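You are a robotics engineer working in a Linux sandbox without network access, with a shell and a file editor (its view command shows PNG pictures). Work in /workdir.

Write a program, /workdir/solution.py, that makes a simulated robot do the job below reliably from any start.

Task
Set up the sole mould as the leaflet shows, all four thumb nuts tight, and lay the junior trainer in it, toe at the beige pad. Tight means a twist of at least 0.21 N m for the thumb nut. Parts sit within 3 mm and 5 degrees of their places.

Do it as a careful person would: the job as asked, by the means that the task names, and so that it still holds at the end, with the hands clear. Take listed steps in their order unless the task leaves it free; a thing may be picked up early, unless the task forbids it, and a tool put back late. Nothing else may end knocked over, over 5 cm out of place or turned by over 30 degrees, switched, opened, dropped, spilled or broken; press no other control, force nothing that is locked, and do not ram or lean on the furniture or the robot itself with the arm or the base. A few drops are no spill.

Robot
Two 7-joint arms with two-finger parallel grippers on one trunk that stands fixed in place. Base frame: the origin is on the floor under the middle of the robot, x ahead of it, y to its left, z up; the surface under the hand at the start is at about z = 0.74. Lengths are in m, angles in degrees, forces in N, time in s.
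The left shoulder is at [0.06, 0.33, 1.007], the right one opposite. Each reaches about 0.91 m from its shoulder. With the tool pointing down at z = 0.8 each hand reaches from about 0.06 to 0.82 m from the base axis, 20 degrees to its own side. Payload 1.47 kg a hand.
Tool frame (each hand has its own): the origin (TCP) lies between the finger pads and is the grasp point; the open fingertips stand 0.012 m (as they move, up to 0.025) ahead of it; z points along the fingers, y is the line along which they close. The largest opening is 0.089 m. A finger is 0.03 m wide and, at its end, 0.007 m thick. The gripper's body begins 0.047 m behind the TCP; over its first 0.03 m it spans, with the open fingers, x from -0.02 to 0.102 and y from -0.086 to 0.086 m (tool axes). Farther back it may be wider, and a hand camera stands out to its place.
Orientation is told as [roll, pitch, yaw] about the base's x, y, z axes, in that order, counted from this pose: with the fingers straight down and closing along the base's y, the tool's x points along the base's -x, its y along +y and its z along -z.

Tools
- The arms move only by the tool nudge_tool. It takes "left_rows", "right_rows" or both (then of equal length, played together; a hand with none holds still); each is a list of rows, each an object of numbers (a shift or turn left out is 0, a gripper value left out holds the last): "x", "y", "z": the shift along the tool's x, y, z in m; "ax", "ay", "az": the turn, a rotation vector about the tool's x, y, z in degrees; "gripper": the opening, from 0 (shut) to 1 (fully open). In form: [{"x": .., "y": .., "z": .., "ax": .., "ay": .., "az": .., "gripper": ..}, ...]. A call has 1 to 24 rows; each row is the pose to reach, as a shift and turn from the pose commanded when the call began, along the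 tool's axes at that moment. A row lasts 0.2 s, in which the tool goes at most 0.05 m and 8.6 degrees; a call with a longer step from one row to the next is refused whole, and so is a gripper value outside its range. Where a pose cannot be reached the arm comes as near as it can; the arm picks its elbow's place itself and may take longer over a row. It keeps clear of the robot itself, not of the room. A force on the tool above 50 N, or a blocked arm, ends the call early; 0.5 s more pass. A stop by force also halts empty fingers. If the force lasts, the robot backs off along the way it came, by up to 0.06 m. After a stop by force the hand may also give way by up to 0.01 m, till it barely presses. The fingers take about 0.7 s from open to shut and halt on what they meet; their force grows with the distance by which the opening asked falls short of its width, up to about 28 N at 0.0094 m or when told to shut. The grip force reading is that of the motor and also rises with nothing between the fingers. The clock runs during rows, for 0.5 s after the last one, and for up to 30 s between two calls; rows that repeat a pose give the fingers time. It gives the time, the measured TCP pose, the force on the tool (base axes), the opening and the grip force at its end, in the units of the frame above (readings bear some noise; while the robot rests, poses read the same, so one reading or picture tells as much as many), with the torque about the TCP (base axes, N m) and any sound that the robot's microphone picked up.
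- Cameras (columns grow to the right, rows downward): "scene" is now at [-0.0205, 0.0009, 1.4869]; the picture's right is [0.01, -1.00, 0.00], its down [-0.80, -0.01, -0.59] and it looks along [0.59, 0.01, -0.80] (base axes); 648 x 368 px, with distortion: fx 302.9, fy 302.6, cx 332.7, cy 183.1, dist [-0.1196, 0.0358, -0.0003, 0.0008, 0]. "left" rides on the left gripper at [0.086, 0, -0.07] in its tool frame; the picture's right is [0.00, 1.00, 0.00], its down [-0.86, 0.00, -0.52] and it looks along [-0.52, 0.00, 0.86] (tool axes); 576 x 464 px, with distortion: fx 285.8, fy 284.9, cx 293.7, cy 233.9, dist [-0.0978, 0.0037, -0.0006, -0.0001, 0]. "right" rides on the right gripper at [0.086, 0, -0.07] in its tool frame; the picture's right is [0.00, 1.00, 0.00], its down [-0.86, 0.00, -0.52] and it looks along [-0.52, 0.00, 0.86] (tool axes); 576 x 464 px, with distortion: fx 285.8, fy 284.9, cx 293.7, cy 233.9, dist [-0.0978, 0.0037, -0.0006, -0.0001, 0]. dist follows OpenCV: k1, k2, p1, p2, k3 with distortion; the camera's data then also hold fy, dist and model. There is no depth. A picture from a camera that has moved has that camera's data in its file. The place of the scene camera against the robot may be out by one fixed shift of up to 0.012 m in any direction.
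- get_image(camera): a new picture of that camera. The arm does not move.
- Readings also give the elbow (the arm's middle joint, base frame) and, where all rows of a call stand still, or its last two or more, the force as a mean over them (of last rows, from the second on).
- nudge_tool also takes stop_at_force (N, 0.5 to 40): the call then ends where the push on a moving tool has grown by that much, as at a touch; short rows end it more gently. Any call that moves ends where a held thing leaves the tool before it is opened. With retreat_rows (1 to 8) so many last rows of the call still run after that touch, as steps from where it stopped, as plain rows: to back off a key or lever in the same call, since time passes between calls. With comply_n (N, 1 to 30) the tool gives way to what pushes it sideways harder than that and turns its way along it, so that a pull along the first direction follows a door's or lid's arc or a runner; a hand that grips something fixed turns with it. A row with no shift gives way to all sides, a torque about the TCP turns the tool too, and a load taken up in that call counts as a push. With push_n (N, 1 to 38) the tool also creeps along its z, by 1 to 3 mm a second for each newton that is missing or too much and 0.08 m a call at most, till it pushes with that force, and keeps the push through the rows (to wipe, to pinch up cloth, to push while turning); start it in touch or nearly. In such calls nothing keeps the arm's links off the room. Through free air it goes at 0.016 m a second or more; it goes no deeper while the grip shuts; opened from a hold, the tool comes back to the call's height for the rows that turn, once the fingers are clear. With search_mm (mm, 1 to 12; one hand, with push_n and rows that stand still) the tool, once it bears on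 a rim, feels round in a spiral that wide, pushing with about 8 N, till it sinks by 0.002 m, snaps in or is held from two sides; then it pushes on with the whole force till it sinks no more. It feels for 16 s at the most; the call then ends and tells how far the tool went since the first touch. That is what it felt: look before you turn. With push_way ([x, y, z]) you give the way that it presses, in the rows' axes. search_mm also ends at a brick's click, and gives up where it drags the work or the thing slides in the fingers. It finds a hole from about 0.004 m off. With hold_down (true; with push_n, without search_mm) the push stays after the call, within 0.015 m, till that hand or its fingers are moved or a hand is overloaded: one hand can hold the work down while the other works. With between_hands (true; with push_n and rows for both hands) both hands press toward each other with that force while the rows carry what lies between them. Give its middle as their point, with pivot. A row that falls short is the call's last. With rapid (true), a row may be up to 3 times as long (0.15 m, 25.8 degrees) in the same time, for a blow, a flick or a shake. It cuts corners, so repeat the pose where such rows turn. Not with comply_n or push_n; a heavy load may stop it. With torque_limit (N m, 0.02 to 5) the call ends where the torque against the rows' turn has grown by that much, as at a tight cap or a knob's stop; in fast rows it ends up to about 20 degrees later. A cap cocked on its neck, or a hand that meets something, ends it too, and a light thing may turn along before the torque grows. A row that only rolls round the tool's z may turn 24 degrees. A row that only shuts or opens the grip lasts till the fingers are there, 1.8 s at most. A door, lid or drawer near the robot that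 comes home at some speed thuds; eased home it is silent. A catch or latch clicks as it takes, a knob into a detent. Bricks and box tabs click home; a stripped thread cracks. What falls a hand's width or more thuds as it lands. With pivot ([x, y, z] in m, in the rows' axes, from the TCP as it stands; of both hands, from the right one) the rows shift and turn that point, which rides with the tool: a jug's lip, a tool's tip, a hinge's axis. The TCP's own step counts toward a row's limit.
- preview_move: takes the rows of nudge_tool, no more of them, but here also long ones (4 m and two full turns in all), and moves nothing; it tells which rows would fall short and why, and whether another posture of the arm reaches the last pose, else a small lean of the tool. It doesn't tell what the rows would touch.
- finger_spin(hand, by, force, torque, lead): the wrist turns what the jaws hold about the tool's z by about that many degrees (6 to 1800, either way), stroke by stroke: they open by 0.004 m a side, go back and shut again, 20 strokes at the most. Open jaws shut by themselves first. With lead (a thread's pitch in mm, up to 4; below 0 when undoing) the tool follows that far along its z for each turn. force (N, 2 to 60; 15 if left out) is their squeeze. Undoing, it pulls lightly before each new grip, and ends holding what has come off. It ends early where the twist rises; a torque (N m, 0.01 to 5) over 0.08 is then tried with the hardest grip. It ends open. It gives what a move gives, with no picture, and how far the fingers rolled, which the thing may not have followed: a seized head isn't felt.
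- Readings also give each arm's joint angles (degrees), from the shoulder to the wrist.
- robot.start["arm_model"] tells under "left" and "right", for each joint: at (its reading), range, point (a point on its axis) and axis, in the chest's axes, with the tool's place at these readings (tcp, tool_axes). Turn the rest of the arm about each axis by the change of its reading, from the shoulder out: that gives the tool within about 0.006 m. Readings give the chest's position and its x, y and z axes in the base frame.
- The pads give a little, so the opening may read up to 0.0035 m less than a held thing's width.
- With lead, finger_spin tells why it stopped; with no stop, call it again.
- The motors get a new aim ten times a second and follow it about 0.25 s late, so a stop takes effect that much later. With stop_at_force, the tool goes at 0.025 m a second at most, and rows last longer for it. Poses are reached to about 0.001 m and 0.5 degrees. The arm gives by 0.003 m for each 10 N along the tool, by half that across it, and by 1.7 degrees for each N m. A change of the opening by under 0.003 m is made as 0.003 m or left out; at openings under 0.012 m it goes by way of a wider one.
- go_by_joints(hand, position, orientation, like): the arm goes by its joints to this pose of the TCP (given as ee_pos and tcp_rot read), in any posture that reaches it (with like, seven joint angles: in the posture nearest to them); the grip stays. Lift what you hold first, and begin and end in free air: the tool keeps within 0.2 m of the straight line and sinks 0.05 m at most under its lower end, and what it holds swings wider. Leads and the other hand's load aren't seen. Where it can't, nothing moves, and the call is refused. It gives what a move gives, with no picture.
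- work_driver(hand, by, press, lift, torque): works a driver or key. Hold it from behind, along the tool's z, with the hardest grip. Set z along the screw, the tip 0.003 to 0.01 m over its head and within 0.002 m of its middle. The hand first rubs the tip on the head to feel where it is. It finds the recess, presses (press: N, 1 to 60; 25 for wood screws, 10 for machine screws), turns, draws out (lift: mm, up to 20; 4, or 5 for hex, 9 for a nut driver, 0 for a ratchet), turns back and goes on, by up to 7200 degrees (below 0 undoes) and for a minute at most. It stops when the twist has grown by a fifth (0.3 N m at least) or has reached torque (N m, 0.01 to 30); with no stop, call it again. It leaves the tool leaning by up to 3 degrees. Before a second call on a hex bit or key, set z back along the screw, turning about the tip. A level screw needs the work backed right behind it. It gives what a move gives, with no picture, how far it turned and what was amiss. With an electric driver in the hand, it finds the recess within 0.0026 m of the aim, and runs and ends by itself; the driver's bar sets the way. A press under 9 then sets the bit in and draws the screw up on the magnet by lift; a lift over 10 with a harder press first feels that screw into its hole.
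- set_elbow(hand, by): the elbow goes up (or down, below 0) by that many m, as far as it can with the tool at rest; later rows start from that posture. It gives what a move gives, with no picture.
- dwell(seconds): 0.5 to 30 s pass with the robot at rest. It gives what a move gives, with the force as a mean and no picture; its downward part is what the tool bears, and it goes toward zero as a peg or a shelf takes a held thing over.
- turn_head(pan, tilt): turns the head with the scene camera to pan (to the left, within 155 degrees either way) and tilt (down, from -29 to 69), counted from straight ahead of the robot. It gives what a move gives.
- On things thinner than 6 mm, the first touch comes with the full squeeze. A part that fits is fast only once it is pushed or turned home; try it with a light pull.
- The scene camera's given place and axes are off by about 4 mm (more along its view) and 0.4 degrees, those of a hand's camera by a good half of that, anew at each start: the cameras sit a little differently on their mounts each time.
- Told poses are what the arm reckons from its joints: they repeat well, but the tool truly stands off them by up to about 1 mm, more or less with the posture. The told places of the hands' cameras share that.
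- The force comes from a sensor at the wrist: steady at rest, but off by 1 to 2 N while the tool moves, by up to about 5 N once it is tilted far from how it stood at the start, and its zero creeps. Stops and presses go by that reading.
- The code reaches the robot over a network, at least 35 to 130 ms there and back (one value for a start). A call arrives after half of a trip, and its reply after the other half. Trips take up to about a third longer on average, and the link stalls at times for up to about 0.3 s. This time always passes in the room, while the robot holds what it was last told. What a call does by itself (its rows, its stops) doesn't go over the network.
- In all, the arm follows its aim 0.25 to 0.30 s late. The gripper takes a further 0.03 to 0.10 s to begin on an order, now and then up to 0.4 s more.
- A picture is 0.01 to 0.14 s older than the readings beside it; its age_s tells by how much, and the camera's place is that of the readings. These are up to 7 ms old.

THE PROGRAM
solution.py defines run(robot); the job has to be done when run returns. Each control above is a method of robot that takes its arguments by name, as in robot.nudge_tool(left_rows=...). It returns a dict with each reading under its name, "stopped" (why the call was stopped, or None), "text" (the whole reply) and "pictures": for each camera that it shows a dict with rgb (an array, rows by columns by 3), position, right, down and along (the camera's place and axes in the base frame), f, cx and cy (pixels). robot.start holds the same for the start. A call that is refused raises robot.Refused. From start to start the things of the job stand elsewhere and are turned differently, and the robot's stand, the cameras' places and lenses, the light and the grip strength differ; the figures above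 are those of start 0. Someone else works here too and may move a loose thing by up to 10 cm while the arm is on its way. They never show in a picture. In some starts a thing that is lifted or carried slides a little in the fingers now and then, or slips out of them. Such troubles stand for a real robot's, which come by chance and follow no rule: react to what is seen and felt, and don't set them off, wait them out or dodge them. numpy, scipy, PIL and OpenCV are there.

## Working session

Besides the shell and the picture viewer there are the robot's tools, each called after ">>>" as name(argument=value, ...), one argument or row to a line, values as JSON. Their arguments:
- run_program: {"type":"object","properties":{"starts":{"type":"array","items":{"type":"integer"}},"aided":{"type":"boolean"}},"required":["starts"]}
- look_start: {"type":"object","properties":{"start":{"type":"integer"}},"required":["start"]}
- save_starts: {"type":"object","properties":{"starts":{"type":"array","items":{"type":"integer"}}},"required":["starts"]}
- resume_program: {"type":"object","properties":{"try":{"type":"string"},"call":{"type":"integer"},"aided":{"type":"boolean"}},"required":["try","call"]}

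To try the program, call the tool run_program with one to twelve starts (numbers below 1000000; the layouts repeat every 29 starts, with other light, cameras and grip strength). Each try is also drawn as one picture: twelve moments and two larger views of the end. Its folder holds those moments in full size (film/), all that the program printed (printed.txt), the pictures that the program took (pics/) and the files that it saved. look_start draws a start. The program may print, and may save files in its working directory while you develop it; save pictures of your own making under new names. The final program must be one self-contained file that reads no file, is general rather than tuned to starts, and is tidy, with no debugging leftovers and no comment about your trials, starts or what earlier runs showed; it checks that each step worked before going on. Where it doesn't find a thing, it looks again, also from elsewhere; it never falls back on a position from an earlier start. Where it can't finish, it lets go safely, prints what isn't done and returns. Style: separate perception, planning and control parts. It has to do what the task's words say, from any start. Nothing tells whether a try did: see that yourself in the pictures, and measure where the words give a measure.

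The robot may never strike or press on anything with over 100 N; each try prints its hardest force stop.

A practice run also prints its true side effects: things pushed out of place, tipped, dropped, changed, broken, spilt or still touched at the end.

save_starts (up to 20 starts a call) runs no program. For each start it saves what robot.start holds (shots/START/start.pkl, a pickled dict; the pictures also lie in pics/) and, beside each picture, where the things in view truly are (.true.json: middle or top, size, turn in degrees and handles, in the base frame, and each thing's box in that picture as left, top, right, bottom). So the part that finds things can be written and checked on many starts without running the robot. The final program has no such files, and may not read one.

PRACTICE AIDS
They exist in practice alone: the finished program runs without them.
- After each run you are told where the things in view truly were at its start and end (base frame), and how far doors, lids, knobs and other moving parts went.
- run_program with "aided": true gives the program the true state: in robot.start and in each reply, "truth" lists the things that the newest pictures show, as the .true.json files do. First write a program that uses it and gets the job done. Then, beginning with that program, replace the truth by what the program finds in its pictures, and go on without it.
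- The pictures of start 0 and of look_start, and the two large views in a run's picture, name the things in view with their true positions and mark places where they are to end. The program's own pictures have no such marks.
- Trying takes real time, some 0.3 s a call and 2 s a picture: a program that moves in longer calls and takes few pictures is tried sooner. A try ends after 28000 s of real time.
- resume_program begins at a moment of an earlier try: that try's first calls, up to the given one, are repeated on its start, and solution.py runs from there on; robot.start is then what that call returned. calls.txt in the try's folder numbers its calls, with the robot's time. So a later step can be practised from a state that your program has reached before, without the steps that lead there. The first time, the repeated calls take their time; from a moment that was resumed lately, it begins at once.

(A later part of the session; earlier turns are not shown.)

```bash
cd /workdir/dev; cat parts/c_perception.py | tail -n +331
```

```text
    floor = floor + 0.012 * shape.tilts
    cell = np.clip(shape.radius / 32, 0.0012, 0.004)
    places = []
    for low, high in patches(shape, view, floor, near[:2], within, known):
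        places += Overhead(view, shape.colour, floor + shape.top, low, high, cell).best_places(shape, count + 1)
    return [flat_pose(x, y, floor, yaw) for _, x, y, yaw in sorted(places, reverse=True)[:count + 2]]


def credible(sightings, views, known, least):
    """The distinct sightings that have their colour and this much support, and are none of the known things."""
    for sighting in sightings:
        face = apply(sighting.pose, sighting.shape.face)
        sighting.support *= min(1.0, max(view.share(sighting.shape.colour, face) for view in views) / 0.6)
    return distinct([sighting for sighting in sightings if sighting.support > least and sighting.shown > 0.55
                     and not any(overlap(sighting, thing) for thing in known)])


def detect(shape, view, count=1, near=None, within=0.42, floor=TABLE_Z, known=(), least=GOOD_SUPPORT):
    """Finds up to so many things of this shape that stand on the floor, best first."""
    near = view.pose[:3, 3] if near is None else near
    sightings = [settle(shape, pose, [view]) for pose in likely_poses(shape, view, count, near, within, floor, known)]
    return credible([s for s in sightings if np.linalg.norm((s.place - near)[:2]) < within],
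                    [view], known, least)[:count]


def overlap(first, second):
    """Whether two sightings claim the same space, given that one view may put a thing too high."""
    small, large = sorted((first, second), key=lambda sighting: sighting.shape.extent)
    inner = apply(inverse(large.pose) @ small.pose, small.shape.face * (1, 1, 0.3))
    doubt = 0.03 if large.shape.tilts and not large.amiss else 0.013 if small.shape.kind is large.shape.kind else 0.002
    return np.mean((large.shape.room(inner) < 0.5) & (inner[:, 2] > -doubt)) > 0.35


def distinct(sightings):
    """Of sightings that claim the same space, keeps the best; one that explains more marks is better."""
    def merit(sighting):
        marks = len(sighting.shape.holes + sighting.shape.marks)
        return sighting.support * (0.6 + 0.4 * sighting.shown) + 0.1 * min(marks, 2)

    kept = []
    for sighting in sorted(sightings, key=merit, reverse=True):
        if not any(overlap(sighting, other) for other in kept):
            kept.append(sighting)
    return kept


def find_mould(view):
    """The mould in a picture of a camera that is not yet set right, or None."""
    found = [sighting for offset in (0, -0.006, 0.006)
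             for sighting in detect(MOULD, view, floor=TABLE_Z + offset, least=0.4)]
    return max(found, key=lambda sighting: sighting.support, default=None)


def solve_mount(views, apparent, frame):
    """The camera's mounting error and the mould's pose that best explain where it appears in each view."""
    spread = np.array([3, 3, 5, 0.3, 0.3, 0.3, 10, 10, 0.01, 0.05, 0.05, 3])
    motion = np.zeros(12)
    for _ in range(3):
        pose = frame @ motion_pose(motion[6:])
        rows, targets = [np.diag(1 / spread)], [-motion / spread]
        for view, seen in zip(views, apparent):
            view.pose = view.told @ motion_pose(motion[:6])
            matched = view.pose @ seen
            _, points, slopes, offset, weight = view.edge_equations(MOULD.edges, matched, 1.5)
            offset += (slopes * (points - apply(pose @ inverse(matched), points))).sum(1)
            both = np.hstack([-motion_rows(points, slopes, view.pose), motion_rows(points, slopes, pose)])
            rows.append(both * weight[:, None])
            targets.append(offset * weight)
        motion += np.linalg.lstsq(np.vstack(rows), np.concatenate(targets), rcond=None)[0]
    return motion_pose(motion[:6]), frame @ motion_pose(motion[6:])


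def calibrate(views, rough):
    """From views of the mould at several turns of the hand: the camera's mounting error and the mould."""
    mount, pose = make_pose(UP * (rough[2, 3] - TABLE_Z)), flat_pose(*rough[:2, 3], TABLE_Z, yaw_of(rough))
    for shifts in ((-5, 0, 5), (-3, 0, 3), (-1, 1)):
        starts = [(x, y, (x - y) / 2, 0, 0, 0) for x, y in itertools.product(shifts, repeat=2)]
        fits = []
        for view in views:
            view.pose = view.told @ mount
            fits.append(best_fit(fit_pose(MOULD, pose, [view], (20, 20, 10, 0.2, 0.2, 2), start=start,
                                          reaches=(7, 6, 5, 4, 3, 2, 2)) for start in starts))
        good = [(view, inverse(view.pose) @ fit.pose) for view, fit in zip(views, fits)
                if fit.support > 0.8 * max(fit.support for fit in fits)]
        mount, pose = solve_mount(*zip(*good), flat_pose(*pose[:2, 3], TABLE_Z, yaw_of(pose)))
        for view in views:
            view.pose = view.told @ mount
        mould = max((judge(MOULD, pose @ flat_pose(0, 0, 0, yaw), views) for yaw in (0, 180)),
                    key=lambda way: way.support)
        pose = mould.pose
    return mount, mould


def votes(views, colour, grid, known=()):
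    """For each point of a grid, the share of the views that see it in this colour."""
    seen = sum(view.shows(grid).astype(float) for view in views)
    share = sum(sample(view.mask(colour), view.project(grid)) for view in views) / np.maximum(seen, 1)
    for thing in known:
        share[thing.room(grid * (1, 1, 0) + UP * TABLE_Z) < 2] = 0
    return share


def find_leaflet(views, mould):
    """The leaflet's board, which hides the table beyond the mould and leans back from its foot."""
    local = level_grid((-0.6, 0.185), (0.6, 0.4), 0.004, 0.0)
    grid = apply(mould.pose, local)
    hidden = (votes(views, "table", grid) < 0.3).astype(np.uint8)
    hidden = cv2.morphologyEx(cv2.medianBlur(hidden, 5), cv2.MORPH_OPEN, np.ones((13, 13), np.uint8))
    labels = cv2.connectedComponents(hidden)[1]
    paper = np.bincount(labels.ravel(), (votes(views, "paper", grid) * (labels > 0)).ravel())
    if paper.max() < 300:
        return []
    board = labels == paper.argmax()
    columns = np.nonzero(board.any(0))[0]
    foot = local[board.argmax(0)[columns], columns, :2]
    dx, dy, x, y = cv2.fitLine(foot.astype(np.float32), cv2.DIST_L1, 0, 0.001, 0.001).ravel()
    ends = foot[np.abs(foot[:, 1] - y - (foot[:, 0] - x) * dy / dx) < 0.02, 0]
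    middle = (ends.min() + ends.max()) / 2
    hinge = flat_pose(middle, y + (middle - x) * dy / dx, 0, np.degrees(np.arctan(dy / dx)))
    pose = mould.pose @ hinge @ make_pose(rotation=turn((LEAFLET_SLOPE, 0, 0))) @ flat_pose(0, 0.16, 0)
    return [Sighting(Shape("leaflet", "paper", 6, oblong(0, 0, np.ptp(ends) / MM + 16, 330)), pose)]


def find_rails(views, grid, known):
    """The wooden rails that the clamp plates may lie on."""
    wood = (votes(views, "wood", grid + UP * 0.01, known) > 0.4).astype(np.uint8)
    rails = []
    for contour in cv2.findContours(wood, cv2.RETR_EXTERNAL, cv2.CHAIN_APPROX_SIMPLE)[0]:
        if cv2.contourArea(contour) > 12:
            outline = grid[contour[:, 0, 1], contour[:, 0, 0], :2]
            middle = outline.mean(0)
            shape = Shape("rail", "wood", 12, oblong(0, 0, 10, 10), bulk=[((outline - middle) / MM, 12)])
            rails.append(Sighting(shape, flat_pose(*middle, TABLE_Z)))
    return rails


def follow_up(thing, view, floor):
    """A closer fit of a thing that lies about where it is believed to; flat on the floor, if that suits."""
    shape, pose = thing.shape, thing.pose
    if shape.tilts or tilt_of(pose) > 2.5 or abs(pose[2, 3] - floor) > 0.003:
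        free = fit_pose(shape, pose, [view], ON_RAILS if shape.tilts else (20, 20, 1, 1, 1, 20), reaches=WIDE_REACHES)
        pose = free.pose
        if tilt_of(pose) > 1.5 or abs(pose[2, 3] - floor) > 0.002:
            return free
    flat = flat_pose(*pose[:2, 3], floor, yaw_of(pose))
    return best_fit(fit_pose(shape, flat, [view], (20, 20, 0.1 + 5 * shape.extent, 0.1, 0.1, 20), reaches=reaches)
                    for reaches in (WIDE_REACHES[2:], (14, 12) + WIDE_REACHES))


def stray(shape, pose, other):
    """How far the thing's rim is, at the most, from where it would be in the other pose."""
    rim = shape.edges[:shape.rim_count, :3] * (1, 1, 0)
    return min(np.linalg.norm(apply(pose, rim) - apply(alike, rim), axis=1).max()
               for alike in (shape.alike(other) if shape.symmetry else [make_pose(other[:3, 3], pose[:3, :3])]))


def find_swing(shape, taken, tool, view, squash):
    """How far a held shoe has swung toe up: the angle at which its last best covers the patch of its colour."""
    if tool[:3, 0] @ taken[:3, 1] > 0:      # from over the toe, the gripper hides the last
        return 0
    pivot = make_pose(apply(tool, UP * 0.04), taken[:3, :3] @ turn(UP * -90))

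    def match(angle):
        pose = pivot @ make_pose(rotation=turn((0, angle, 0))) @ inverse(pivot) @ taken
        rim = seen_edges(shape, pose, view, (0, squash), inverse(pose) @ pivot)[0][:shape.rim_count, :3]
        cover = cv2.fillPoly(np.zeros_like(view.free), [view.project(apply(pose, rim)).round().astype(np.int32)], 1)
        return ((view.mask("shaded last") - 0.5) * cover * view.free).sum()

    return max(sorted(range(-40, 41), key=abs), key=match)


def find_held(shape, taken, tool, view, squash):
    """A thing between the fingers, and whether it has slid or swung from the pose it was taken in."""
    pads = make_pose(apply(tool, UP * 0.018), tool[:3, :3] @ turn((0, -slant_of(tool), 0)))
    hold, droop = Hold(pads, squash), 12 * shape.extent
    firm = fit_pose(shape, taken, [view], (1, 0.6, 0.15, 0.2, droop, 1.5), reaches=(5, 4, 3, 2, 1.5), hold=hold)
    if firm.support > GOOD_SUPPORT and abs((firm.place - taken[:3, 3]) @ pads[:3, 0]) < 0.0018:
        return firm, False
    slides = itertools.product((0, 5, -5), (0, 3, 6, 10, -4), (0, 7, -7, 15, -15, 25, -25))
    starts = sorted(((x, 0, z, 0, swing, 0) for x, z, swing in slides),
                    key=lambda start: np.linalg.norm(np.multiply(start, (3, 0, 1, 0, 0.5, 0))))
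    slid = best_fit(fit_pose(shape, taken, [view], (1, 0.6, 5, 0.2, 8, 1.5), start, WIDE_REACHES, hold)
                    for start in starts)
    return (slid, True) if slid.support > max(firm.support - 0.03, FAIR_SUPPORT) else (firm, False)


def fit_resting(shape, pose, views):
    return fit_pose(shape, pose, views, (1.5, 1.5, 0.15 + 6 * shape.extent, 0.2, 0.2, 2), reaches=(5, 4, 3, 2, 1.5))


def find_resting(shape, pose, views):
    """The thing, if it rests in this pose or within the play of a seat; otherwise None."""
    fit = fit_resting(shape, pose, views)
    near = np.linalg.norm(fit.place - pose[:3, 3]) < 0.003 and gap(fit.pose, pose)[1] < 4.5
    return fit if near and fit.support > FAIR_SUPPORT else None


def find_about(shape, pose, views):
    """From views at several angles, a thing that is roughly at this pose but may be higher or askew."""
    starts = [(0, 0, z, x, y, 0) for x, y in ((0, 0), (11, 0), (-11, 0), (0, 11), (0, -11)) for z in (0, 6, -6, 12)]
    if shape.extent < 0.03:     # a small thing may lean far over
        starts += [(0, 0, 0, *turn(UP * way) @ (45, 0, 0)) for way in range(0, 360, 45)]
    best = Sighting(shape, pose)
    while best.support < SURE_SUPPORT:
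        fit = best_fit(fit_pose(shape, best.pose, views, ASKEW, start, WIDE_REACHES) for start in starts)
        if fit.support < best.support + 0.02:
            break
        best = fit
    return best


def seconded(sighting, views):
    """The sighting with no more support than two views give it, since one alone does not tell its height."""
    singly = [judge(sighting.shape, sighting.pose, [view], sighting.warp) for view in views]
    sighting.support = min(sighting.support, sorted(one.support * (one.shown > 0.55) for one in singly)[-2])
    return sighting


def find_lost(kind, views, near, known, guess=None):
    """From views at several angles, a thing near this point, whichever way up and whatever it lies on."""
    def likely(floors):
        shapes = [kind] + [shape for shape in FALLEN_OVER if shape.kind is kind]
        return [(shape, pose) for shape, view, floor in itertools.product(shapes, views, floors)
                for pose in likely_poses(shape, view, 1, near, 0.25, TABLE_Z + floor, known)]

    def sound(sightings, least):
        return credible([seconded(sighting, views) for sighting in sightings], views, known, least)

    found = sound((settle(shape, pose, views) for shape, pose in likely([0])), GOOD_SUPPORT)
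    if not found or found[0].support < 0.85:
        rough = [fit_pose(shape, pose, views, ASKEW, reaches=WIDE_REACHES) for shape, pose in likely(FLOORS)]
        rough = sorted((s for s in rough if sound([s], 0.15)), key=lambda s: -s.support)[:8]
        askew = [find_about(s.shape, s.pose, views) for s in rough + [guess] if s and s.shape.kind is kind]
        above = [s for s in askew if apply(s.pose, s.shape.hull)[:, 2].min() > TABLE_Z - 0.004]
        found = distinct(found + sound(above, (GOOD_SUPPORT + SURE_SUPPORT) / 2))
    return found[0] if found else None


def in_plain_view(thing, view, things):
    """Whether most of the thing's edges are in the picture, with none of the other things in front."""
    edges = apply(thing.pose, thing.shape.edges[:, :3])
    rays = edges + unit(view.pose[:3, 3] - edges) * np.arange(0.004, 0.13, 0.004)[:, None, None]
    hidden = [(other.room(rays) < 0.5).any(0) for other in things if other is not thing]
    return np.mean(view.shows(edges) & ~np.any(hidden, axis=0)) > 0.65


def is_upset(thing, views):
    """Whether views at several angles show that a thing has gone from its place, or sits askew there."""
    resting = fit_resting(thing.shape, thing.pose, views)
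    if not 0.35 < resting.support < SURE_SUPPORT:
        return resting.support < SURE_SUPPORT
    about = find_about(thing.shape, thing.pose, views)
    return about.support > max(resting.support + 0.1, GOOD_SUPPORT) and stray(thing.shape, about.pose, thing.pose) > 0.0045


class Scene:
    """What is known of the table and of the things on it."""

    def __init__(self, views, moulds):
        self.moulds = {hand: mould.pose for hand, mould in moulds.items()}     # as each hand measures it
        mould = moulds[HANDS[0]]
        self.fixtures = [mould] + find_leaflet(views, mould)
        self.loose, self.fitted = [], {}
        self.take_in(views)
        self.grid = level_grid((0.3, -0.7), (1.0, 0.7), 0.004, TABLE_Z)
        self.rails = find_rails(views, self.grid, self.things)
        self.table = votes(views, "table", self.grid) > 0.3
        for thing in self.loose:
            if not thing.shape.tilts:       # under a plate there may be more of the rails
                self.table |= thing.room(self.grid) < 8

    @property
    def things(self):
        return self.fixtures + self.loose + list(self.fitted.values())

    def obstacles(self, without=None):
        return [thing for thing in self.things + self.rails if thing is not without]

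    def missing(self, shape):
        return STOCK[shape] - sum(thing.shape.kind is shape for thing in self.things)

    def empty(self, seats, hand):
        """The seats that are still empty, once the things that rest in them count as fitted."""
        for seat in seats:
            pose = self.moulds[hand] @ seat.pose
            for thing in self.loose:
                if thing.shape is seat.shape and stray(seat.shape, thing.pose, pose) < 0.0045:
                    self.loose.remove(thing)
                    thing.pose, self.fitted[seat] = pose, thing
                    break
        return [seat for seat in seats if seat not in self.fitted]

    def take_in(self, views, near=None, within=0.42):
        """Looks in the pictures for whatever is not accounted for."""
        for shape in STOCK:
            found, count = [], self.missing(shape)
            for view in views:
                if sum(s.support > SURE_SUPPORT and s.shown > 0.9 for s in found) < count:
                    found = distinct(found + detect(shape, view, count, near, within, known=self.things))
            self.loose += found[:count]

    def review(self, views):
        """Counts the fitted things that have been knocked from their seats as missing, and gives them."""
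        upset = {}
        for seat, thing in self.fitted.items():
            plain = [view for view in views if in_plain_view(thing, view, self.things)]
            if len(plain) > 1 and is_upset(thing, plain):
                upset[seat] = thing
        return [self.fitted.pop(seat) for seat in upset]

    def check_up(self, view, target, floor):
        """Brings the loose things round the target up to date, and looks again for those that have gone."""
        before = len(self.loose)
        for thing in list(self.loose):
            shape, face = thing.shape, apply(thing.pose, thing.shape.face)
            if np.linalg.norm(thing.place - target.place) > 0.12 + shape.extent or view.shows(face).mean() < 0.4:
                continue
            fit = follow_up(thing, view, floor)
            needed = min(FAIR_SUPPORT if thing.amiss else GOOD_SUPPORT, 0.75 * thing.support)
            if fit.support > (needed if thing is target else SURE_SUPPORT):
                thing.pose = fit.pose
            elif thing is target or view.share("table", face) > 0.4:
                self.loose.remove(thing)
        if len(self.loose) < before:
            self.take_in([view], target.place, 0.25)
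```

```bash
cd /workdir/dev; cat parts/d_kin.py parts/e_planner.py
```

```text
# ======================================================================================
# Planning
# ======================================================================================

SHOULDERS = {"left": np.array([0.06, 0.33, 1.007]), "right": np.array([0.06, -0.33, 1.007])}
UPPER_ARM, FOREARM = 0.2977, 0.3512
WRIST_BACK, WRIST_ASIDE = 0.247, 0.076      # the wrist's middle, from the TCP
REACH = 0.641                               # of the wrist's middle, from the shoulder


def lean_of(pose):
    """The level rotation vector that takes a tool pointing straight down to this direction."""
    axis = np.cross(-UP, pose[:3, 2])
    return unit(axis) * np.degrees(np.arctan2(np.linalg.norm(axis), -pose[2, 2]))


def wrist_of(hand, position, along):
    """The wrist's middle from the shoulder, and the direction across the tool away from the shoulder."""
    flange = position - WRIST_BACK * along - SHOULDERS[hand]
    outward = unit(flange - (flange * along).sum(-1, keepdims=True) * along)
    return flange - WRIST_ASIDE * outward, outward


def posture(hand, poses):
    """For tool poses: the arm's stretch (m), the wrist's bend and its roll (0 with the camera outward)."""
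    across, along, position = poses[..., :3, 0], poses[..., :3, 2], poses[..., :3, 3]
    wrist, outward = wrist_of(hand, position, along)
    stretch = np.linalg.norm(wrist, axis=-1)
    corner = np.arccos(np.clip((FOREARM ** 2 + stretch ** 2 - UPPER_ARM ** 2) / (2 * FOREARM * stretch), -1, 1))
    bend = np.degrees(np.arctan2((wrist * outward).sum(-1), (wrist * along).sum(-1)) - corner) - 12.7
    roll = np.degrees(np.arctan2((np.cross(outward, across) * along).sum(-1), (outward * across).sum(-1)))
    return stretch, bend, roll


def tool_pose(hand, position, lean=np.zeros(3), roll=0.0):
    along = turn(lean) @ -UP
    across = turn(along * roll) @ wrist_of(hand, np.asarray(position), along)[1]
    return make_pose(position, np.column_stack([across, np.cross(along, across), along]))


def within_reach(hand, pose):
    """The pose, drawn level toward the shoulder as far as the arm needs."""
    wrist = wrist_of(hand, pose[:3, 3], pose[:3, 2])[0]
    excess = np.linalg.norm(wrist[:2]) - np.sqrt((REACH + 0.003) ** 2 - wrist[2] ** 2)
    return shifted(pose, -unit(wrist * (1, 1, 0)) * max(excess, 0))


def sweep(hand, stops, roll, step=0.042, angle=7.5):
    """Rows through the stops, along which the wrist goes on from this roll without crossing its seam."""
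    marks = []
    for stop in stops:
        plain = posture(hand, stop)[2]
        roll = roll + wrap(plain - roll) if abs(wrap(plain - roll)) < 15 else plain
        marks.append(np.r_[stop[:3, 3], lean_of(stop), roll])
    rows = []
    for start, end in itertools.pairwise(marks):
        def poses(count):
            return [tool_pose(hand, mark[:3], mark[3:6], mark[6]) for mark in np.linspace(start, end, count + 1)]

        pace = max((np.array(gap(*pair)) / (step, angle)).max() for pair in itertools.pairwise(poses(6)))
        rows += [within_reach(hand, pose) for pose in poses(int(6 * pace) + 1)[1:]]
    return rows


def camera_above(x, y, height, heading):
    """A tool pose in which the free part of the picture looks straight down on (x, y)."""
    rotation = turn(UP * heading) @ turn((0, -15, 0)) @ np.diag([1.0, -1.0, -1.0])
    return make_pose(np.array([x, y, TABLE_Z + height]) - rotation @ CAMERA_PLACE, rotation)


def camera_toward(hand, point, distance, roll, lean, pitch=15):
    """A tool pose in which the camera sees the point at this pitch from the tool; a lean lifts the camera's side."""
    rotation = tool_pose(hand, point, roll=roll)[:3, :3] @ turn((0, lean, 0))
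    sight = CAMERA_PLACE + distance * turn((0, -pitch, 0)) @ UP
    return make_pose(point - rotation @ sight, rotation)


def side_of(hand):
    return 1 if hand == "left" else -1


def parking_pose(hand):
    return tool_pose(hand, (0.51, 0.56 * side_of(hand), 1.03))


def survey_poses(hand):
    """Views of this hand's half of the table, from its end to the middle."""
    side = side_of(hand)
    return [camera_above(0.6, side * y + 0.03, 0.38, 90 * side) for y in (0.52, 0.32, 0.12)]


def calibration_poses(hand, point):
    """Views of a point at very different rolls, leans and distances."""
    ways = ((0.24, 135, 0), (0.26, 70, 28), (0.21, 0, 0), (0.26, -70, 28), (0.24, -135, 0))
    return [camera_toward(hand, point, distance, roll * side_of(hand), lean) for distance, roll, lean in ways]


def search_poses(hand, point):
    """Views of a point from three sides."""
    return [within_reach(hand, camera_toward(hand, point, 0.29, roll, 4, pitch=24)) for roll in (120, 0, -120)]


STATIONS = [np.array([x, 0.27 * y, TABLE_Z])
            for x, last in ((0.45, 2), (0.6, 1.5), (0.76, 2)) for y in np.arange(-last, last + 1)]

LEANS = (0, 8, -8, 16, -16, 24, -24, 32, -32, 40, -40, 48, -48, 55, -55)
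SKEWS = (0, 12, -12, 24, -24, 36, -36)
HOVER = 0.007           # above the guides, where a thing is lined up
LIFT = 0.04             # straight up from where it lay
LEAST_ROOM = 1.4
AWKWARD = 9             # a cost above which another way is sought


@dataclass(eq=False)
class Grip:
    pose: np.ndarray                # of the tool, in the thing's frame
    width: float
    lean: float = 0.0
    cost: float = 0.0
    approach: np.ndarray = None     # the tool's pose before the closing fingers turn the thing square
    skew: float = 0.0


def site_grips(shape, site, side, lean):
    """The grip at this site and, for far things, the same one from somewhat aside."""
    outline = np.vstack([along_outline(rim, 0, 0.5)[:, :3] for rim in [shape.bulk[-1][0]] + shape.holes])
    pad = np.array([(x, 0, z) for x in range(-15, 16) for z in range(-39, 1)]) * MM
    frame = flat_pose(site.x * MM, site.y * MM, site.low * MM, site.heading + side)
    rotation = turn((0, lean, 0)) @ HAND_DOWN
    along, _, height = rotation @ pad.T
    depth = shape.top - site.low * MM
    touching = along[height - height.min() <= depth]
    x, y, _ = apply(inverse(frame), outline).T
    between = y[(np.abs(x) <= np.ptp(touching) / 2) & (np.abs(y) <= site.span * MM / 2)]
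    tip = np.array([-(touching.min() + touching.max()) / 2, (between.min() + between.max()) / 2, -height.min()])
    tool = make_pose(tip - rotation[:, 2] * fingertip(np.ptp(between)), rotation)
    if shape.righted:       # the fingers have to clear the table after the quarter turn as well
        up = frame[:3, :3].T @ shape.righted_axes[1]
        corners = apply(inverse(shape.righting) @ frame, tip + pad[[39, -1]] @ rotation.T)
        if up @ rotation[:, 2] < 0:
            tool = shifted(tool, up * max((2 - shape.give) * MM - corners[:, 2].min(), 0))
    cost = site.handicap + (lean / 30) ** 2 * (1 + 0.01 / depth)
    if shape.swings and (frame @ tool)[1, 0] > 0:       # its swing shows only from over the heel
        cost += 4
    return [Grip(frame @ tool, np.ptp(between), lean, cost + 7 * np.sqrt(abs(skew)),
                 frame @ flat_pose(0, 0, 0, skew) @ tool, skew)
            for skew in (SKEWS if abs(lean) >= 40 and shape.symmetry and not shape.righted else [0])]


@cache
def grips(shape):
    """All ways to hold a shape: at each site or just by its rim, either way round, leaning about the line of closing."""
    shallow = [replace(site, low=shape.height - 4, handicap=site.handicap + 30) for site in shape.sites if not shape.soft]
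    return [grip for site, side, lean in itertools.product(dict.fromkeys(shape.sites + shallow), (-90, 90), LEANS)
            if not 0 < abs(lean) < site.least_lean for grip in site_grips(shape, site, side, lean)]


def strain(hand, poses, rise):
    """How awkward tool poses are, with the way straight up from them; infinite if out of reach."""
    stretch, bend, roll = posture(hand, poses)
    stretch = np.maximum(stretch, posture(hand, make_pose(UP * rise) @ poses)[0])
    cost = 0.8 * (roll / 160) ** 4 + 25 * np.maximum(stretch - 0.625, 0) + 0.3 * np.maximum(15 - bend, 0)
    askew, downward, camera = np.abs(poses[..., 2, 1]), -poses[..., 2, 2], poses[..., 2, :] @ (0.102, 0, -0.047, 1)
    fine = (stretch < REACH) & (bend > 3) & (np.abs(roll) < 160) & (askew < 0.7) & (downward > 0.5) & (camera > TABLE_Z)
    return np.where(fine, cost + 3 * askew ** 2, np.inf)


def room_for(points, obstacles):
    """The least room (mm) between the points and the table or any obstacle."""
    least = min(FAR, 3 * (points[:, 2].min() - TABLE_Z) / MM)
    low, high = points.min(0), points.max(0)
    for thing in obstacles:
        reach = thing.shape.extent + FAR * MM
        top = thing.place[2] + thing.shape.top + 0.07 + reach * np.linalg.norm(thing.pose[2, :2])
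        if low[2] < top and (low[:2] - reach < thing.place[:2]).all() and (thing.place[:2] < high[:2] + reach).all():
            least = min(least, thing.room(points[points[:, 2] < top]).min())
    return least


def crowding(room):
    return 0.5 * max(4.5 - room, 0) if room >= LEAST_ROOM else np.inf


def take_room(scene, thing, tool, grip):
    """The cost of reaching down to a thing among its neighbours, and the best opening for it."""
    tool = raised(tool, thing.shape.give * MM + max(TABLE_Z - thing.place[2], 0))
    shut = room_for(apply(tool, gripper_points(grip.width)), scene.obstacles(without=thing))
    choices = []
    for extra, handicap in ((9, 0.0), (4, 0.3), (1, 0.6)):
        opening = min(grip.width + (thing.shape.slack + extra + 0.6 * abs(grip.skew)) * MM, FULL_OPENING)
        room = min(shut, room_for(apply(tool, gripper_points(opening)), scene.obstacles()))
        choices.append((crowding(room) + handicap, opening))
        if room >= min(shut, 4.5):
            break
    return min(choices)


def put_room(scene, thing, tool, width):
    """The cost of letting go with the tool at this pose; a thin thing may be let go a little higher."""
    tool = raised(tool, 1.5 * thing.shape.give * MM)
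    return crowding(min(room_for(apply(tool, gripper_points(opening)), scene.obstacles(without=thing))
                        for opening in (width, width + thing.shape.slack * MM)))


def cheapest(costs, extra_cost):
    """The index with the least sum of its cost and its extra cost, which is worked out sparingly."""
    best = np.inf, None
    for index in np.argsort(costs):
        if costs[index] >= best[0]:
            break
        best = min(best, (costs[index] + extra_cost(index), index), key=lambda pair: pair[0])
    return best


@dataclass(eq=False)
class Plan:
    """How one hand takes a thing to a seat."""
    hand: str
    thing: Sighting
    grip: Grip
    pick: np.ndarray        # the tool's pose as it takes the thing
    opening: float
    seat: Seat
    goal: np.ndarray        # the thing's pose in the seat
    cost: float


def seat_poses(scene, hand, seats):
    return [(seat, goal) for seat in seats for goal in seat.shape.alike(scene.moulds[hand] @ seat.pose)]


def plan_put(scene, hand, thing, grip, seats, roll):
    """The best seat for a thing held in this grip, as (cost, seat, the thing's pose there), or None."""
    goals = seat_poses(scene, hand, seats)
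    puts = np.array([goal for _, goal in goals]) @ grip.pose
    costs = strain(hand, puts, seats[0].entry + HOVER) + np.abs(posture(hand, puts)[2] - roll) / 400
    cost, best = cheapest(costs, lambda k: put_room(scene, thing, puts[k], grip.width))
    return None if best is None else (cost, *goals[best])


def plan_grip(scene, hand, thing, grip, seats, roll):
    """The best plan with this one grip, or None."""
    picks = np.array(thing.shape.alike(thing.pose)) @ grip.approach
    costs = strain(hand, picks, LIFT) + np.abs(posture(hand, picks)[2] - roll) / 400
    cost, best = cheapest(costs, lambda k: take_room(scene, thing, picks[k], grip)[0])
    put = best is not None and plan_put(scene, hand, thing, grip, seats, posture(hand, picks[best])[2])
    if not put:
        return None
    opening = take_room(scene, thing, picks[best], grip)[1]
    return Plan(hand, thing, grip, picks[best], opening, put[1], put[2], grip.cost + cost + put[0])


def plan_direct(scene, things, seats, rolls, barred=()):
    """The best way to take one of the things to one of the seats; rolls holds the hands on offer."""
    shape = seats[0].shape
    tools = np.array([grip.pose for grip in grips(shape)])[:, None]
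    approaches = np.array([grip.approach for grip in grips(shape)])[:, None]
    choices, bounds, plans = [], [], {}
    for hand in rolls:
        goals = np.array([goal for _, goal in seat_poses(scene, hand, seats)])
        put = strain(hand, goals @ tools, seats[0].entry + HOVER).min(1)
        for thing in things:
            pick = strain(hand, np.array(shape.alike(thing.pose)) @ approaches, LIFT).min(1)
            for grip, cost in zip(grips(shape), pick + put):
                if (hand, thing, grip) not in barred and not (grip.skew and seats[0].entry):
                    choices.append((hand, thing, grip, seats, rolls[hand]))
                    bounds.append(grip.cost + cost)

    def surplus(index):
        plans[index] = plan_grip(scene, *choices[index])
        return plans[index].cost - bounds[index] if plans[index] else np.inf

    return plans.get(cheapest(bounds, surplus)[1])


def free_spots(scene, thing, near, wanted=0.03):
    """A dozen places on the table for the thing however it is turned; first those with the room wanted to spare."""
    cell, free = scene.grid[0, 1, 0] - scene.grid[0, 0, 0], scene.table.copy()
    for other in scene.obstacles(without=thing):
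        free &= other.room(scene.grid) > 2
    free = cv2.copyMakeBorder(free.astype(np.uint8), 1, 1, 1, 1, cv2.BORDER_CONSTANT)
    spare = cv2.distanceTransform(free, cv2.DIST_L2, 5)[1:-1, 1:-1] * cell - thing.shape.extent
    cost = np.linalg.norm(scene.grid[..., :2] - near[:2], axis=2) + 5 * np.maximum(wanted - spare, 0)
    cost[spare < 0] = np.inf
    for _ in itertools.takewhile(lambda _: np.isfinite(cost).any(), range(12)):
        spot = scene.grid[np.unravel_index(cost.argmin(), cost.shape)]
        yield spot
        cost[np.linalg.norm(scene.grid - spot, axis=2) < 0.06] = np.inf


def open_spots(scene, thing):
    """Free places on the thing's side of the mould, well away from everything."""
    return free_spots(scene, thing, np.array([0.57, np.copysign(0.3, thing.place[1])]), 0.07)


def table_seat(scene, shape, spot, yaw, lie=np.eye(4)):
    return Seat(shape, inverse(scene.moulds[HANDS[0]]) @ flat_pose(*spot, yaw) @ lie)


def table_yaws(shape):
    return np.arange(0, 360 / (shape.symmetry or 360), 30)


def plan_righting(scene, thing, rolls, barred, spots=None):
    """A plan that lays a thing which has fallen over on a free place, turned by a quarter toward upright."""
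    shape = thing.shape

    def leads_on(spot, yaw):
        onward = plan_righting(scene, Sighting(shape.righted, flat_pose(*spot, yaw)), rolls, (), [spot])
        return onward and onward.cost < AWKWARD

    for spot in spots or open_spots(scene, thing):
        seats = [table_seat(scene, shape, spot, yaw, inverse(shape.righting)) for yaw in range(0, 360, 30)
                 if not shape.righted.righted or leads_on(spot, yaw)]
        if plan := seats and plan_direct(scene, [thing], seats, rolls, barred):
            return plan
    return None


def plan_onward(scene, things, seats, rolls, barred):
    if things[0].shape.righted:
        return plan_righting(scene, things[0], rolls, barred)
    return plan_direct(scene, things, seats, rolls, barred)


def plan_relay(scene, thing, seats, rolls, barred):
    """A plan that lays the thing on the table where there is a good way onward for it."""
    shape, lies, plans = thing.shape, thing.pose, []
    way = scene.fixtures[0].place - (0.06, 0, 0) - thing.place
    near = thing.place + unit(way) * min(np.linalg.norm(way), 0.2)
    for spot in open_spots(scene, thing) if shape.righted else free_spots(scene, thing, near):
        for yaw in table_yaws(shape):
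            first = plan_direct(scene, [thing], [table_seat(scene, shape, spot, yaw)], rolls, barred)
            thing.pose = flat_pose(*spot, yaw)
            onward = first and plan_onward(scene, [thing], seats, rolls, barred)
            thing.pose = lies
            if onward:
                first.cost = 0.6 * first.cost + onward.cost + 3
                plans.append(first)
        if any(plan.cost < 15 + 0.6 * plan.grip.cost for plan in plans):
            break
    return min(plans, key=lambda plan: plan.cost, default=None)


def can_take(scene, thing):
    """Whether any hand gets its fingers round the thing."""
    for hand, grip in itertools.product(HANDS, grips(thing.shape)):
        picks = np.array(thing.shape.alike(thing.pose)) @ grip.approach
        for pick in picks[np.isfinite(strain(hand, picks, LIFT))]:
            if np.isfinite(take_room(scene, thing, pick, grip)[0]):
                return True
    return False


def plan_clearing(scene, thing, rolls, barred):
    """A plan that lays aside a neighbour of a thing which the fingers do not get round; best one that frees it."""
    def frees(other):
        cleared = copy(scene)
        cleared.loose = [kept for kept in scene.loose if kept is not other]
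        return can_take(cleared, thing)

    rooms = {other: other.room(apply(thing.pose, thing.shape.hull)).min() for other in scene.loose}
    neighbours = [other for other in rooms if other is not thing and rooms[other] < FAR and can_take(scene, other)]
    for other in sorted(neighbours, key=lambda other: (not frees(other), rooms[other])):
        for spot in open_spots(scene, other):
            seats = [table_seat(scene, other.shape, spot, yaw) for yaw in table_yaws(other.shape)]
            if plan := plan_direct(scene, [other], seats, rolls, barred):
                return plan
    return None


def plan_transfer(scene, seats, rolls, barred):
    """The next move toward filling the seats; what has fallen over or on something comes first."""
    loose = [thing for thing in scene.loose if thing.shape.kind is seats[0].shape]
    free = [thing for thing in loose if can_take(scene, thing)]
    upright = [thing for thing in free if not thing.shape.righted]
    for things in filter(None, [[thing] for thing in free if thing.amiss] + [upright]):
        plans = [plan_onward(scene, things, seats, rolls, barred)]
        if not plans[0] or plans[0].cost > AWKWARD:
            plans += [plan_relay(scene, thing, seats, rolls, barred) for thing in things]
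        if any(plans):
            return min(filter(None, plans), key=lambda plan: plan.cost)
    return next(filter(None, (plan_clearing(scene, thing, rolls, barred) for thing in loose if thing not in free)), None)


def plan_set_down(scene, plan, held, roll):
    """Where to lay a thing down again, as its pose and the tool's: where it lay, or on a free place near that."""
    shape, lay = plan.thing.shape, plan.pick @ inverse(plan.grip.approach)
    places = ([table_seat(scene, shape, spot, yaw) for yaw in table_yaws(shape)]
              for spot in free_spots(scene, plan.thing, lay[:3, 3]))
    first = [[table_seat(scene, shape, lay[:3, 3], yaw_of(lay))]] if lay[2, 3] < TABLE_Z + 0.002 else []
    for seats, grip in ((seats, grip) for seats in itertools.chain(first, places) for grip in (held, plan.grip)):
        if put := plan_put(scene, plan.hand, plan.thing, grip, seats, roll):
            return put[2], put[2] @ grip.pose
    return lay, plan.pick


def lifted_clear(hand, pose, points, obstacles, room=24):
    """The tool's pose, raised within reach until the points on the tool have this much room."""
    while room_for(apply(within_reach(hand, pose), points), obstacles) < room:
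        pose = raised(pose, 0.004)
    return within_reach(hand, pose)


def route(hand, start, goal, roll, points, obstacles):
    """Rows from start to goal that rise once, no sooner and no higher than the points on the tool need."""
    def climb(rows):
        z = -np.inf
        for row in rows:
            z = lifted_clear(hand, raised(row, max(z - row[2, 3], 0)), points, obstacles, room=36)[2, 3]
            yield z

    rows = [start] + sweep(hand, [start, goal], roll)
    heights = maximum_filter1d(np.minimum(list(climb(rows)), list(climb(rows[::-1]))[::-1]), 3)
    over = [within_reach(hand, raised(row, z - row[2, 3])) for row, z in zip(rows, heights)]
    return sweep(hand, [start, over[0], *over, over[-1], goal], roll)


def descent(height, entry):
    """Heights on the way down into a seat: close together where the thing may touch."""
    heights = []
    while height > 0.0005:
        near = min(abs(height - entry), height) < 0.005
        height = max(height - (0.002 if near else 0.004), 0.0)
        heights.append(height)
    return heights


@dataclass
class Strokes:
    """How a hand turns a nut: its grip, the heading at which a stroke begins, and the stroke's length."""
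    hand: str
    grip: Grip
    heading: float
    length: float


def plan_strokes(scene, seat):
    """The strokes that run the nut in this seat down soonest, and the most upright ones for tightening it."""
    headings, plans = np.arange(360, -360, -15), []
    for hand, grip in itertools.product(HANDS, grips(NUT)[:len(LEANS)]):
        tools = np.array([scene.moulds[hand] @ seat.pose @ flat_pose(0, 0, 0, yaw) @ grip.pose for yaw in headings])
        free = np.isfinite(strain(hand, tools, 0.02)) & (np.abs(posture(hand, tools)[2]) < 145)
        if abs(grip.lean) > 40 or free.sum() < 10:
            continue
        for k in np.nonzero(free[:24])[0]:
            low = raised(tools[k], (NUT_DOWN - THREAD_START) * MM)
            free[k::24] = np.isfinite(put_room(scene, scene.fitted[seat], low, grip.width + 0.004))
        for first in range(24):
            length = min(30 * ((np.argmin(np.r_[free[first:], False]) - 1) // 2), 270)
            if length >= 60:
                plans.append(Strokes(hand, grip, headings[first], length))
    plans.sort(key=lambda strokes: strokes.grip.cost + 240 / strokes.length)
    return plans and (plans[0], min(plans, key=lambda strokes: abs(strokes.grip.lean)))
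```

```bash
cd /workdir/dev; cat parts/f_control.py
```

```text
# ======================================================================================
# Control
# ======================================================================================

ROW_NAMES = ("x", "y", "z", "ax", "ay", "az")
MOST_ROWS = 24
TOUCH = 4.5             # N, ends a guarded move
FULL_TORQUE = 0.32      # N m, leaves a margin over what counts as tight
PROOF_TORQUES = (0.28, 0.26, 0.24, 0.22, 0.22, 0.21, 0.21, 0.21)     # for fingers that slip before that


class Mishap(Exception):
    """A step went wrong in a way that a new look and another try may put right."""


class Arm:
    """One arm with its gripper and camera."""

    def __init__(self, robot, hand):
        self.robot, self.hand, self.readings = robot, hand, robot.start
        self.aim = self.pose          # the pose last commanded
        self.mount = np.eye(4)        # the camera's true pose against its told one
        self.table_colour = None
        self.cramped = False          # it has fallen short of a pose that it should reach

    def reading(self, name):
        return np.asarray(self.readings[f"{self.hand}_{name}"], float)

    @property
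    def pose(self):
        rotation = Rotation.from_euler("xyz", self.reading("tcp_rot"), degrees=True).as_matrix()
        return make_pose(self.reading("ee_pos"), rotation @ HAND_DOWN)

    @property
    def opening(self):
        return float(self.reading("gripper_width"))

    @property
    def gripping(self):
        """Whether there is anything between fingers that were told to shut."""
        return self.opening > 0.004

    @property
    def roll(self):
        """The wrist's roll, counted on the same side of its seam as the last joint."""
        joint = -side_of(self.hand) * self.reading("joint angles")[6]
        return joint + wrap(posture(self.hand, self.aim)[2] - joint)

    def twist(self, point):
        """The torque on the tool about the upright line through the point."""
        return (self.reading("ft_torque") + np.cross(self.pose[:3, 3] - point, self.reading("force")))[2]

    def look(self):
        picture = self.robot.get_image(camera=self.hand)["pictures"][self.hand]
        return View(picture, self.opening, self.mount, self.table_colour)

    def look_from(self, pose):
        self.move(pose)
        return self.look()

    def _rows(self, poses, opening):
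        steps = [inverse(self.aim) @ pose for pose in poses]
        rows = [dict(zip(ROW_NAMES, np.r_[step[:3, 3], turn_vector(step)].tolist())) for step in steps]
        if opening is not None:
            for row, width in zip(rows, np.broadcast_to(opening, len(rows))):
                row["gripper"] = float(np.clip(width / FULL_OPENING, 0, 1))
        return {f"{self.hand}_rows": rows}

    def follow(self, poses, opening=None, **options):
        """Plays the poses as rows and tells whether the tool got to the last."""
        for first in range(0, len(poses), MOST_ROWS):
            batch = poses[first:first + MOST_ROWS]
            self.readings = self.robot.nudge_tool(**self._rows(batch, opening), **options)
            if self.readings["stopped"]:
                self.aim = self.pose
                return False
            distance, angle = gap(self.pose, batch[-1])
            self.aim = blend(batch[-1], self.pose, 0.3 / max(1, distance / 0.002))
            if distance > 0.008 or angle > 4:
                return False
        return True

    def move(self, *goals, opening=None):
        return self.follow(sweep(self.hand, [self.aim, *goals], self.roll), opening)

    def slide(self, goal, step, opening=None, **options):
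        """A straight move in rows no longer than the step."""
        return self.follow(line(self.aim, goal, step), opening, **options)

    def feel(self, goal, step, force=TOUCH):
        """A straight move that ends at a touch."""
        return self.slide(goal, step, stop_at_force=force)

    def grip(self, opening):
        self.follow([self.aim], opening)

    def travel(self, goal, points, obstacles, opening=None):
        """Takes the points on the tool over the obstacles to the goal."""
        if not self.follow(route(self.hand, self.aim, goal, self.roll, points, obstacles), opening):
            self.cramped = not self.readings["stopped"]
            raise Mishap(f"the {self.hand} arm did not get through ({self.readings['stopped']})")

    def lift_elbow(self):
        """In free air, brings an elbow that has swung far aside back over the arm."""
        if self.cramped or abs(self.reading("joint angles")[2]) > 55:
            self.cramped = False
            offset = self.pose[:3, 3] - SHOULDERS[self.hand]
            inward = -side_of(self.hand) * np.degrees(np.arctan2(offset[1], offset[0]))
            with suppress(self.robot.Refused):
                self.readings = self.robot.go_by_joints(
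                    hand=self.hand, position=self.reading("ee_pos").tolist(),
                    orientation=self.reading("tcp_rot").tolist(), like=[inward, 0, 0, 90, 0, 80, 0])
                self.aim = self.pose


class Load:
    """A thing in an arm's grip."""

    def __init__(self, arm, plan):
        self.arm, self.plan, self.thing, self.shape = arm, plan, plan.thing, plan.thing.shape
        self.width = arm.opening if plan.grip.skew else plan.grip.width
        miss = inverse(arm.pose) @ plan.pick      # closing fingers take up all of it but that along the pads
        miss = make_pose(miss[:3, 3] * (1, 0, 1), turn(turn_vector(miss) * (0, 1, 0)))
        self.hold = self.taken = miss @ inverse(plan.grip.pose)       # the thing's pose in the tool frame

    @property
    def pose(self):
        return self.arm.pose @ self.hold

    @property
    def held(self):
        tolerance = 0.004 + (0.3 if self.shape.soft else 0.15) * self.width
        return self.arm.gripping and abs(self.arm.opening - self.width) < tolerance

    @property
    def grip(self):
        return Grip(inverse(self.hold), self.width)

    @property
    def points(self):
        return np.vstack([gripper_points(self.width), apply(self.hold, self.shape.hull)])

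    def tool_for(self, pose):
        return pose @ inverse(self.hold)

    def measure(self):
        """Sees how the thing sits between the fingers, and tells whether it has slid far."""
        tool, squash = self.arm.pose, max(99 - 100 * self.arm.opening / self.width, 0)
        self.thing.pose, view = self.pose, self.arm.look()
        if not self.held:
            raise Mishap(f"the {self.shape.name} has slipped")
        if self.shape.swings:
            if not -3 < find_swing(self.shape, self.pose, tool, view, squash) < 25:
                raise Mishap(f"the {self.shape.name} hangs askew")
            return False
        seen, slid = find_held(self.shape, tool @ self.taken, tool, view, squash)
        if seen.support < 0.4:
            raise Mishap(f"the {self.shape.name} is not in the fingers as it was taken")
        far = stray(self.shape, seen.pose, self.pose) > 0.004
        self.hold, self.thing.pose = inverse(tool) @ seen.pose, seen.pose
        if slid:
            self.taken = self.hold
        return far

    def carry(self, tool, obstacles):
        """Takes the tool to a place above this pose from which it can go straight down."""
        points = self.points
        self.arm.travel(lifted_clear(self.arm.hand, tool, points, obstacles), points, obstacles)

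    def lower(self, goal, entry):
        """Lowers the thing along its guides, giving way to them, and tells how high above the goal it ends."""
        arm, idle, stalls = self.arm, self.arm.reading("force"), 0
        while True:
            before = self.pose[2, 3] - goal[2, 3]
            arm.follow([raised(arm.aim, z - before) for z in descent(before, entry)], stop_at_force=TOUCH)
            height, push = self.pose[2, 3] - goal[2, 3], (arm.reading("force") - idle) * (1, 1, 0)
            stalls += before - height < 0.003
            if stalls == 3 or not self.held or not max(1.8, self.shape.give) * MM < height < entry:
                return height
            arm.slide(shifted(arm.aim, unit(push) * 0.0007 * min(np.linalg.norm(push), 1) + UP * 0.001), 0.002)

    def insert(self, goal, entry):
        """Puts the thing over its guides and down; where it lands on them, it tries a little aside."""
        across = self.tool_for(goal)[:3, 1]
        along = np.cross(across, UP)
        for x, y in ((0, 0), (1, 0), (-1, 0), (0, 1), (0, -1), (2, 0), (-2, 0), (0, 0)):
            aside = 0.0011 * (x * along + y * across)
            self.arm.slide(self.tool_for(shifted(goal, aside + UP * (entry + HOVER))), 0.01)
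            height = self.lower(goal, entry)
            self.measure()
            if max(height, stray(self.shape, self.pose, goal) - 0.002) < max(entry - 0.005, 0.003):
                return
            if height > entry + 0.004:
                break
            self.arm.slide(raised(self.arm.aim, entry + HOVER - height), 0.01)
        raise Mishap(f"the {self.shape.name} does not go in")

    def let_go(self):
        """Opens the fingers a little and draws them straight up, past the thing's top."""
        arm = self.arm
        depth = apply(self.pose, self.shape.hull)[:, 2].max() - apply(arm.aim, gripper_points(self.width))[:, 2].min()
        arm.grip(max(self.width, arm.opening) + self.shape.slack * MM)
        arm.slide(within_reach(arm.hand, raised(arm.aim, max(depth + 0.01, 0.045))), 0.015)


class Spinner:
    """Turns a nut down its stud with the fingers."""

    def __init__(self, arm, stud, strokes, turned):
        self.arm, self.strokes, self.opening = arm, strokes, strokes.grip.width + 0.008
        self.stud = stud @ flat_pose(0, 0, 0, strokes.heading)
        self.angle = 0.0        # of the hand, from the start of a stroke
        self.turned = turned    # of the nut, in all

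    def nut_pose(self, further=0.0):
        sunk = min((self.turned + further) / 360 * THREAD_PITCH, (THREAD_START - NUT_DOWN) * MM)
        return raised(self.stud, -sunk)

    def tool_at(self, angle, further=0.0):
        return self.nut_pose(further) @ flat_pose(0, 0, 0, -angle) @ self.strokes.grip.pose

    def _swing(self, by, gripping, pace, **options):
        """Turns the hand about the stud at so many degrees a row and tells whether it got all the way."""
        pace = min(pace, 7.5) if self.strokes.grip.lean else pace
        steps = np.linspace(0, by, int(abs(by) / pace) + 2)[1:]
        done = self.arm.follow([self.tool_at(self.angle + step, step * gripping) for step in steps],
                               rapid=bool(pace > 8), **options)
        reached = -yaw_of(inverse(self.stud) @ self.arm.aim @ inverse(self.strokes.grip.pose))
        made = by / 2 + wrap(reached - self.angle - by / 2)
        self.angle += made
        self.turned += made * gripping
        return done

    def _new_grip(self, back, squeeze):
        """Opens, goes back by this angle and closes again; gives the torque that the closing has put on."""
        self.arm.grip(self.opening)
        self._swing(-back, gripping=False, pace=20)
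        idle = self.arm.twist(self.stud[:3, 3])
        self.arm.grip(squeeze)
        return self.arm.twist(self.stud[:3, 3]) - idle

    def _meets(self, torque):
        """A slow stroke with the hardest grip, which tells whether the nut stood against this torque.

        Fingers that slip open while they still turn: at rest on a corner they would twist the nut back.
        """
        limit = max(torque - self._new_grip(self.angle, 0), 0.1)
        self._swing(61, gripping=True, pace=3, opening=[0] * 16 + [self.opening] * 5, torque_limit=float(limit))
        return "torque" in (self.arm.readings["stopped"] or "") and self.arm.gripping

    def engage(self):
        return self.arm.feel(self.tool_at(0.0), 0.004)

    def run_down(self):
        """Turns with a light grip, going back by whole flats, until the nut bears on the plate."""
        while self.turned < 3600:
            self._new_grip(30 * ((self.angle + 5) // 30), self.strokes.grip.width - 0.006)
            free = self._swing(self.strokes.length - self.angle, gripping=True, pace=20, torque_limit=0.1)
            if not free and self.turned > 1500:
                return True
        return False

    def draw_tight(self):
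        """Turns on until two fresh grips have met the full torque, or else until the nut is proved tight."""
        met = 0
        for _ in range(4):
            met += self._meets(FULL_TORQUE)
            if met == 2:
                return True
        proved = any(self._meets(torque) for torque in PROOF_TORQUES)
        return self._meets(FULL_TORQUE) or proved

    def leave(self):
        self.arm.grip(self.opening)
        self.arm.slide(within_reach(self.arm.hand, raised(self.arm.aim, 0.04)), 0.015)
```

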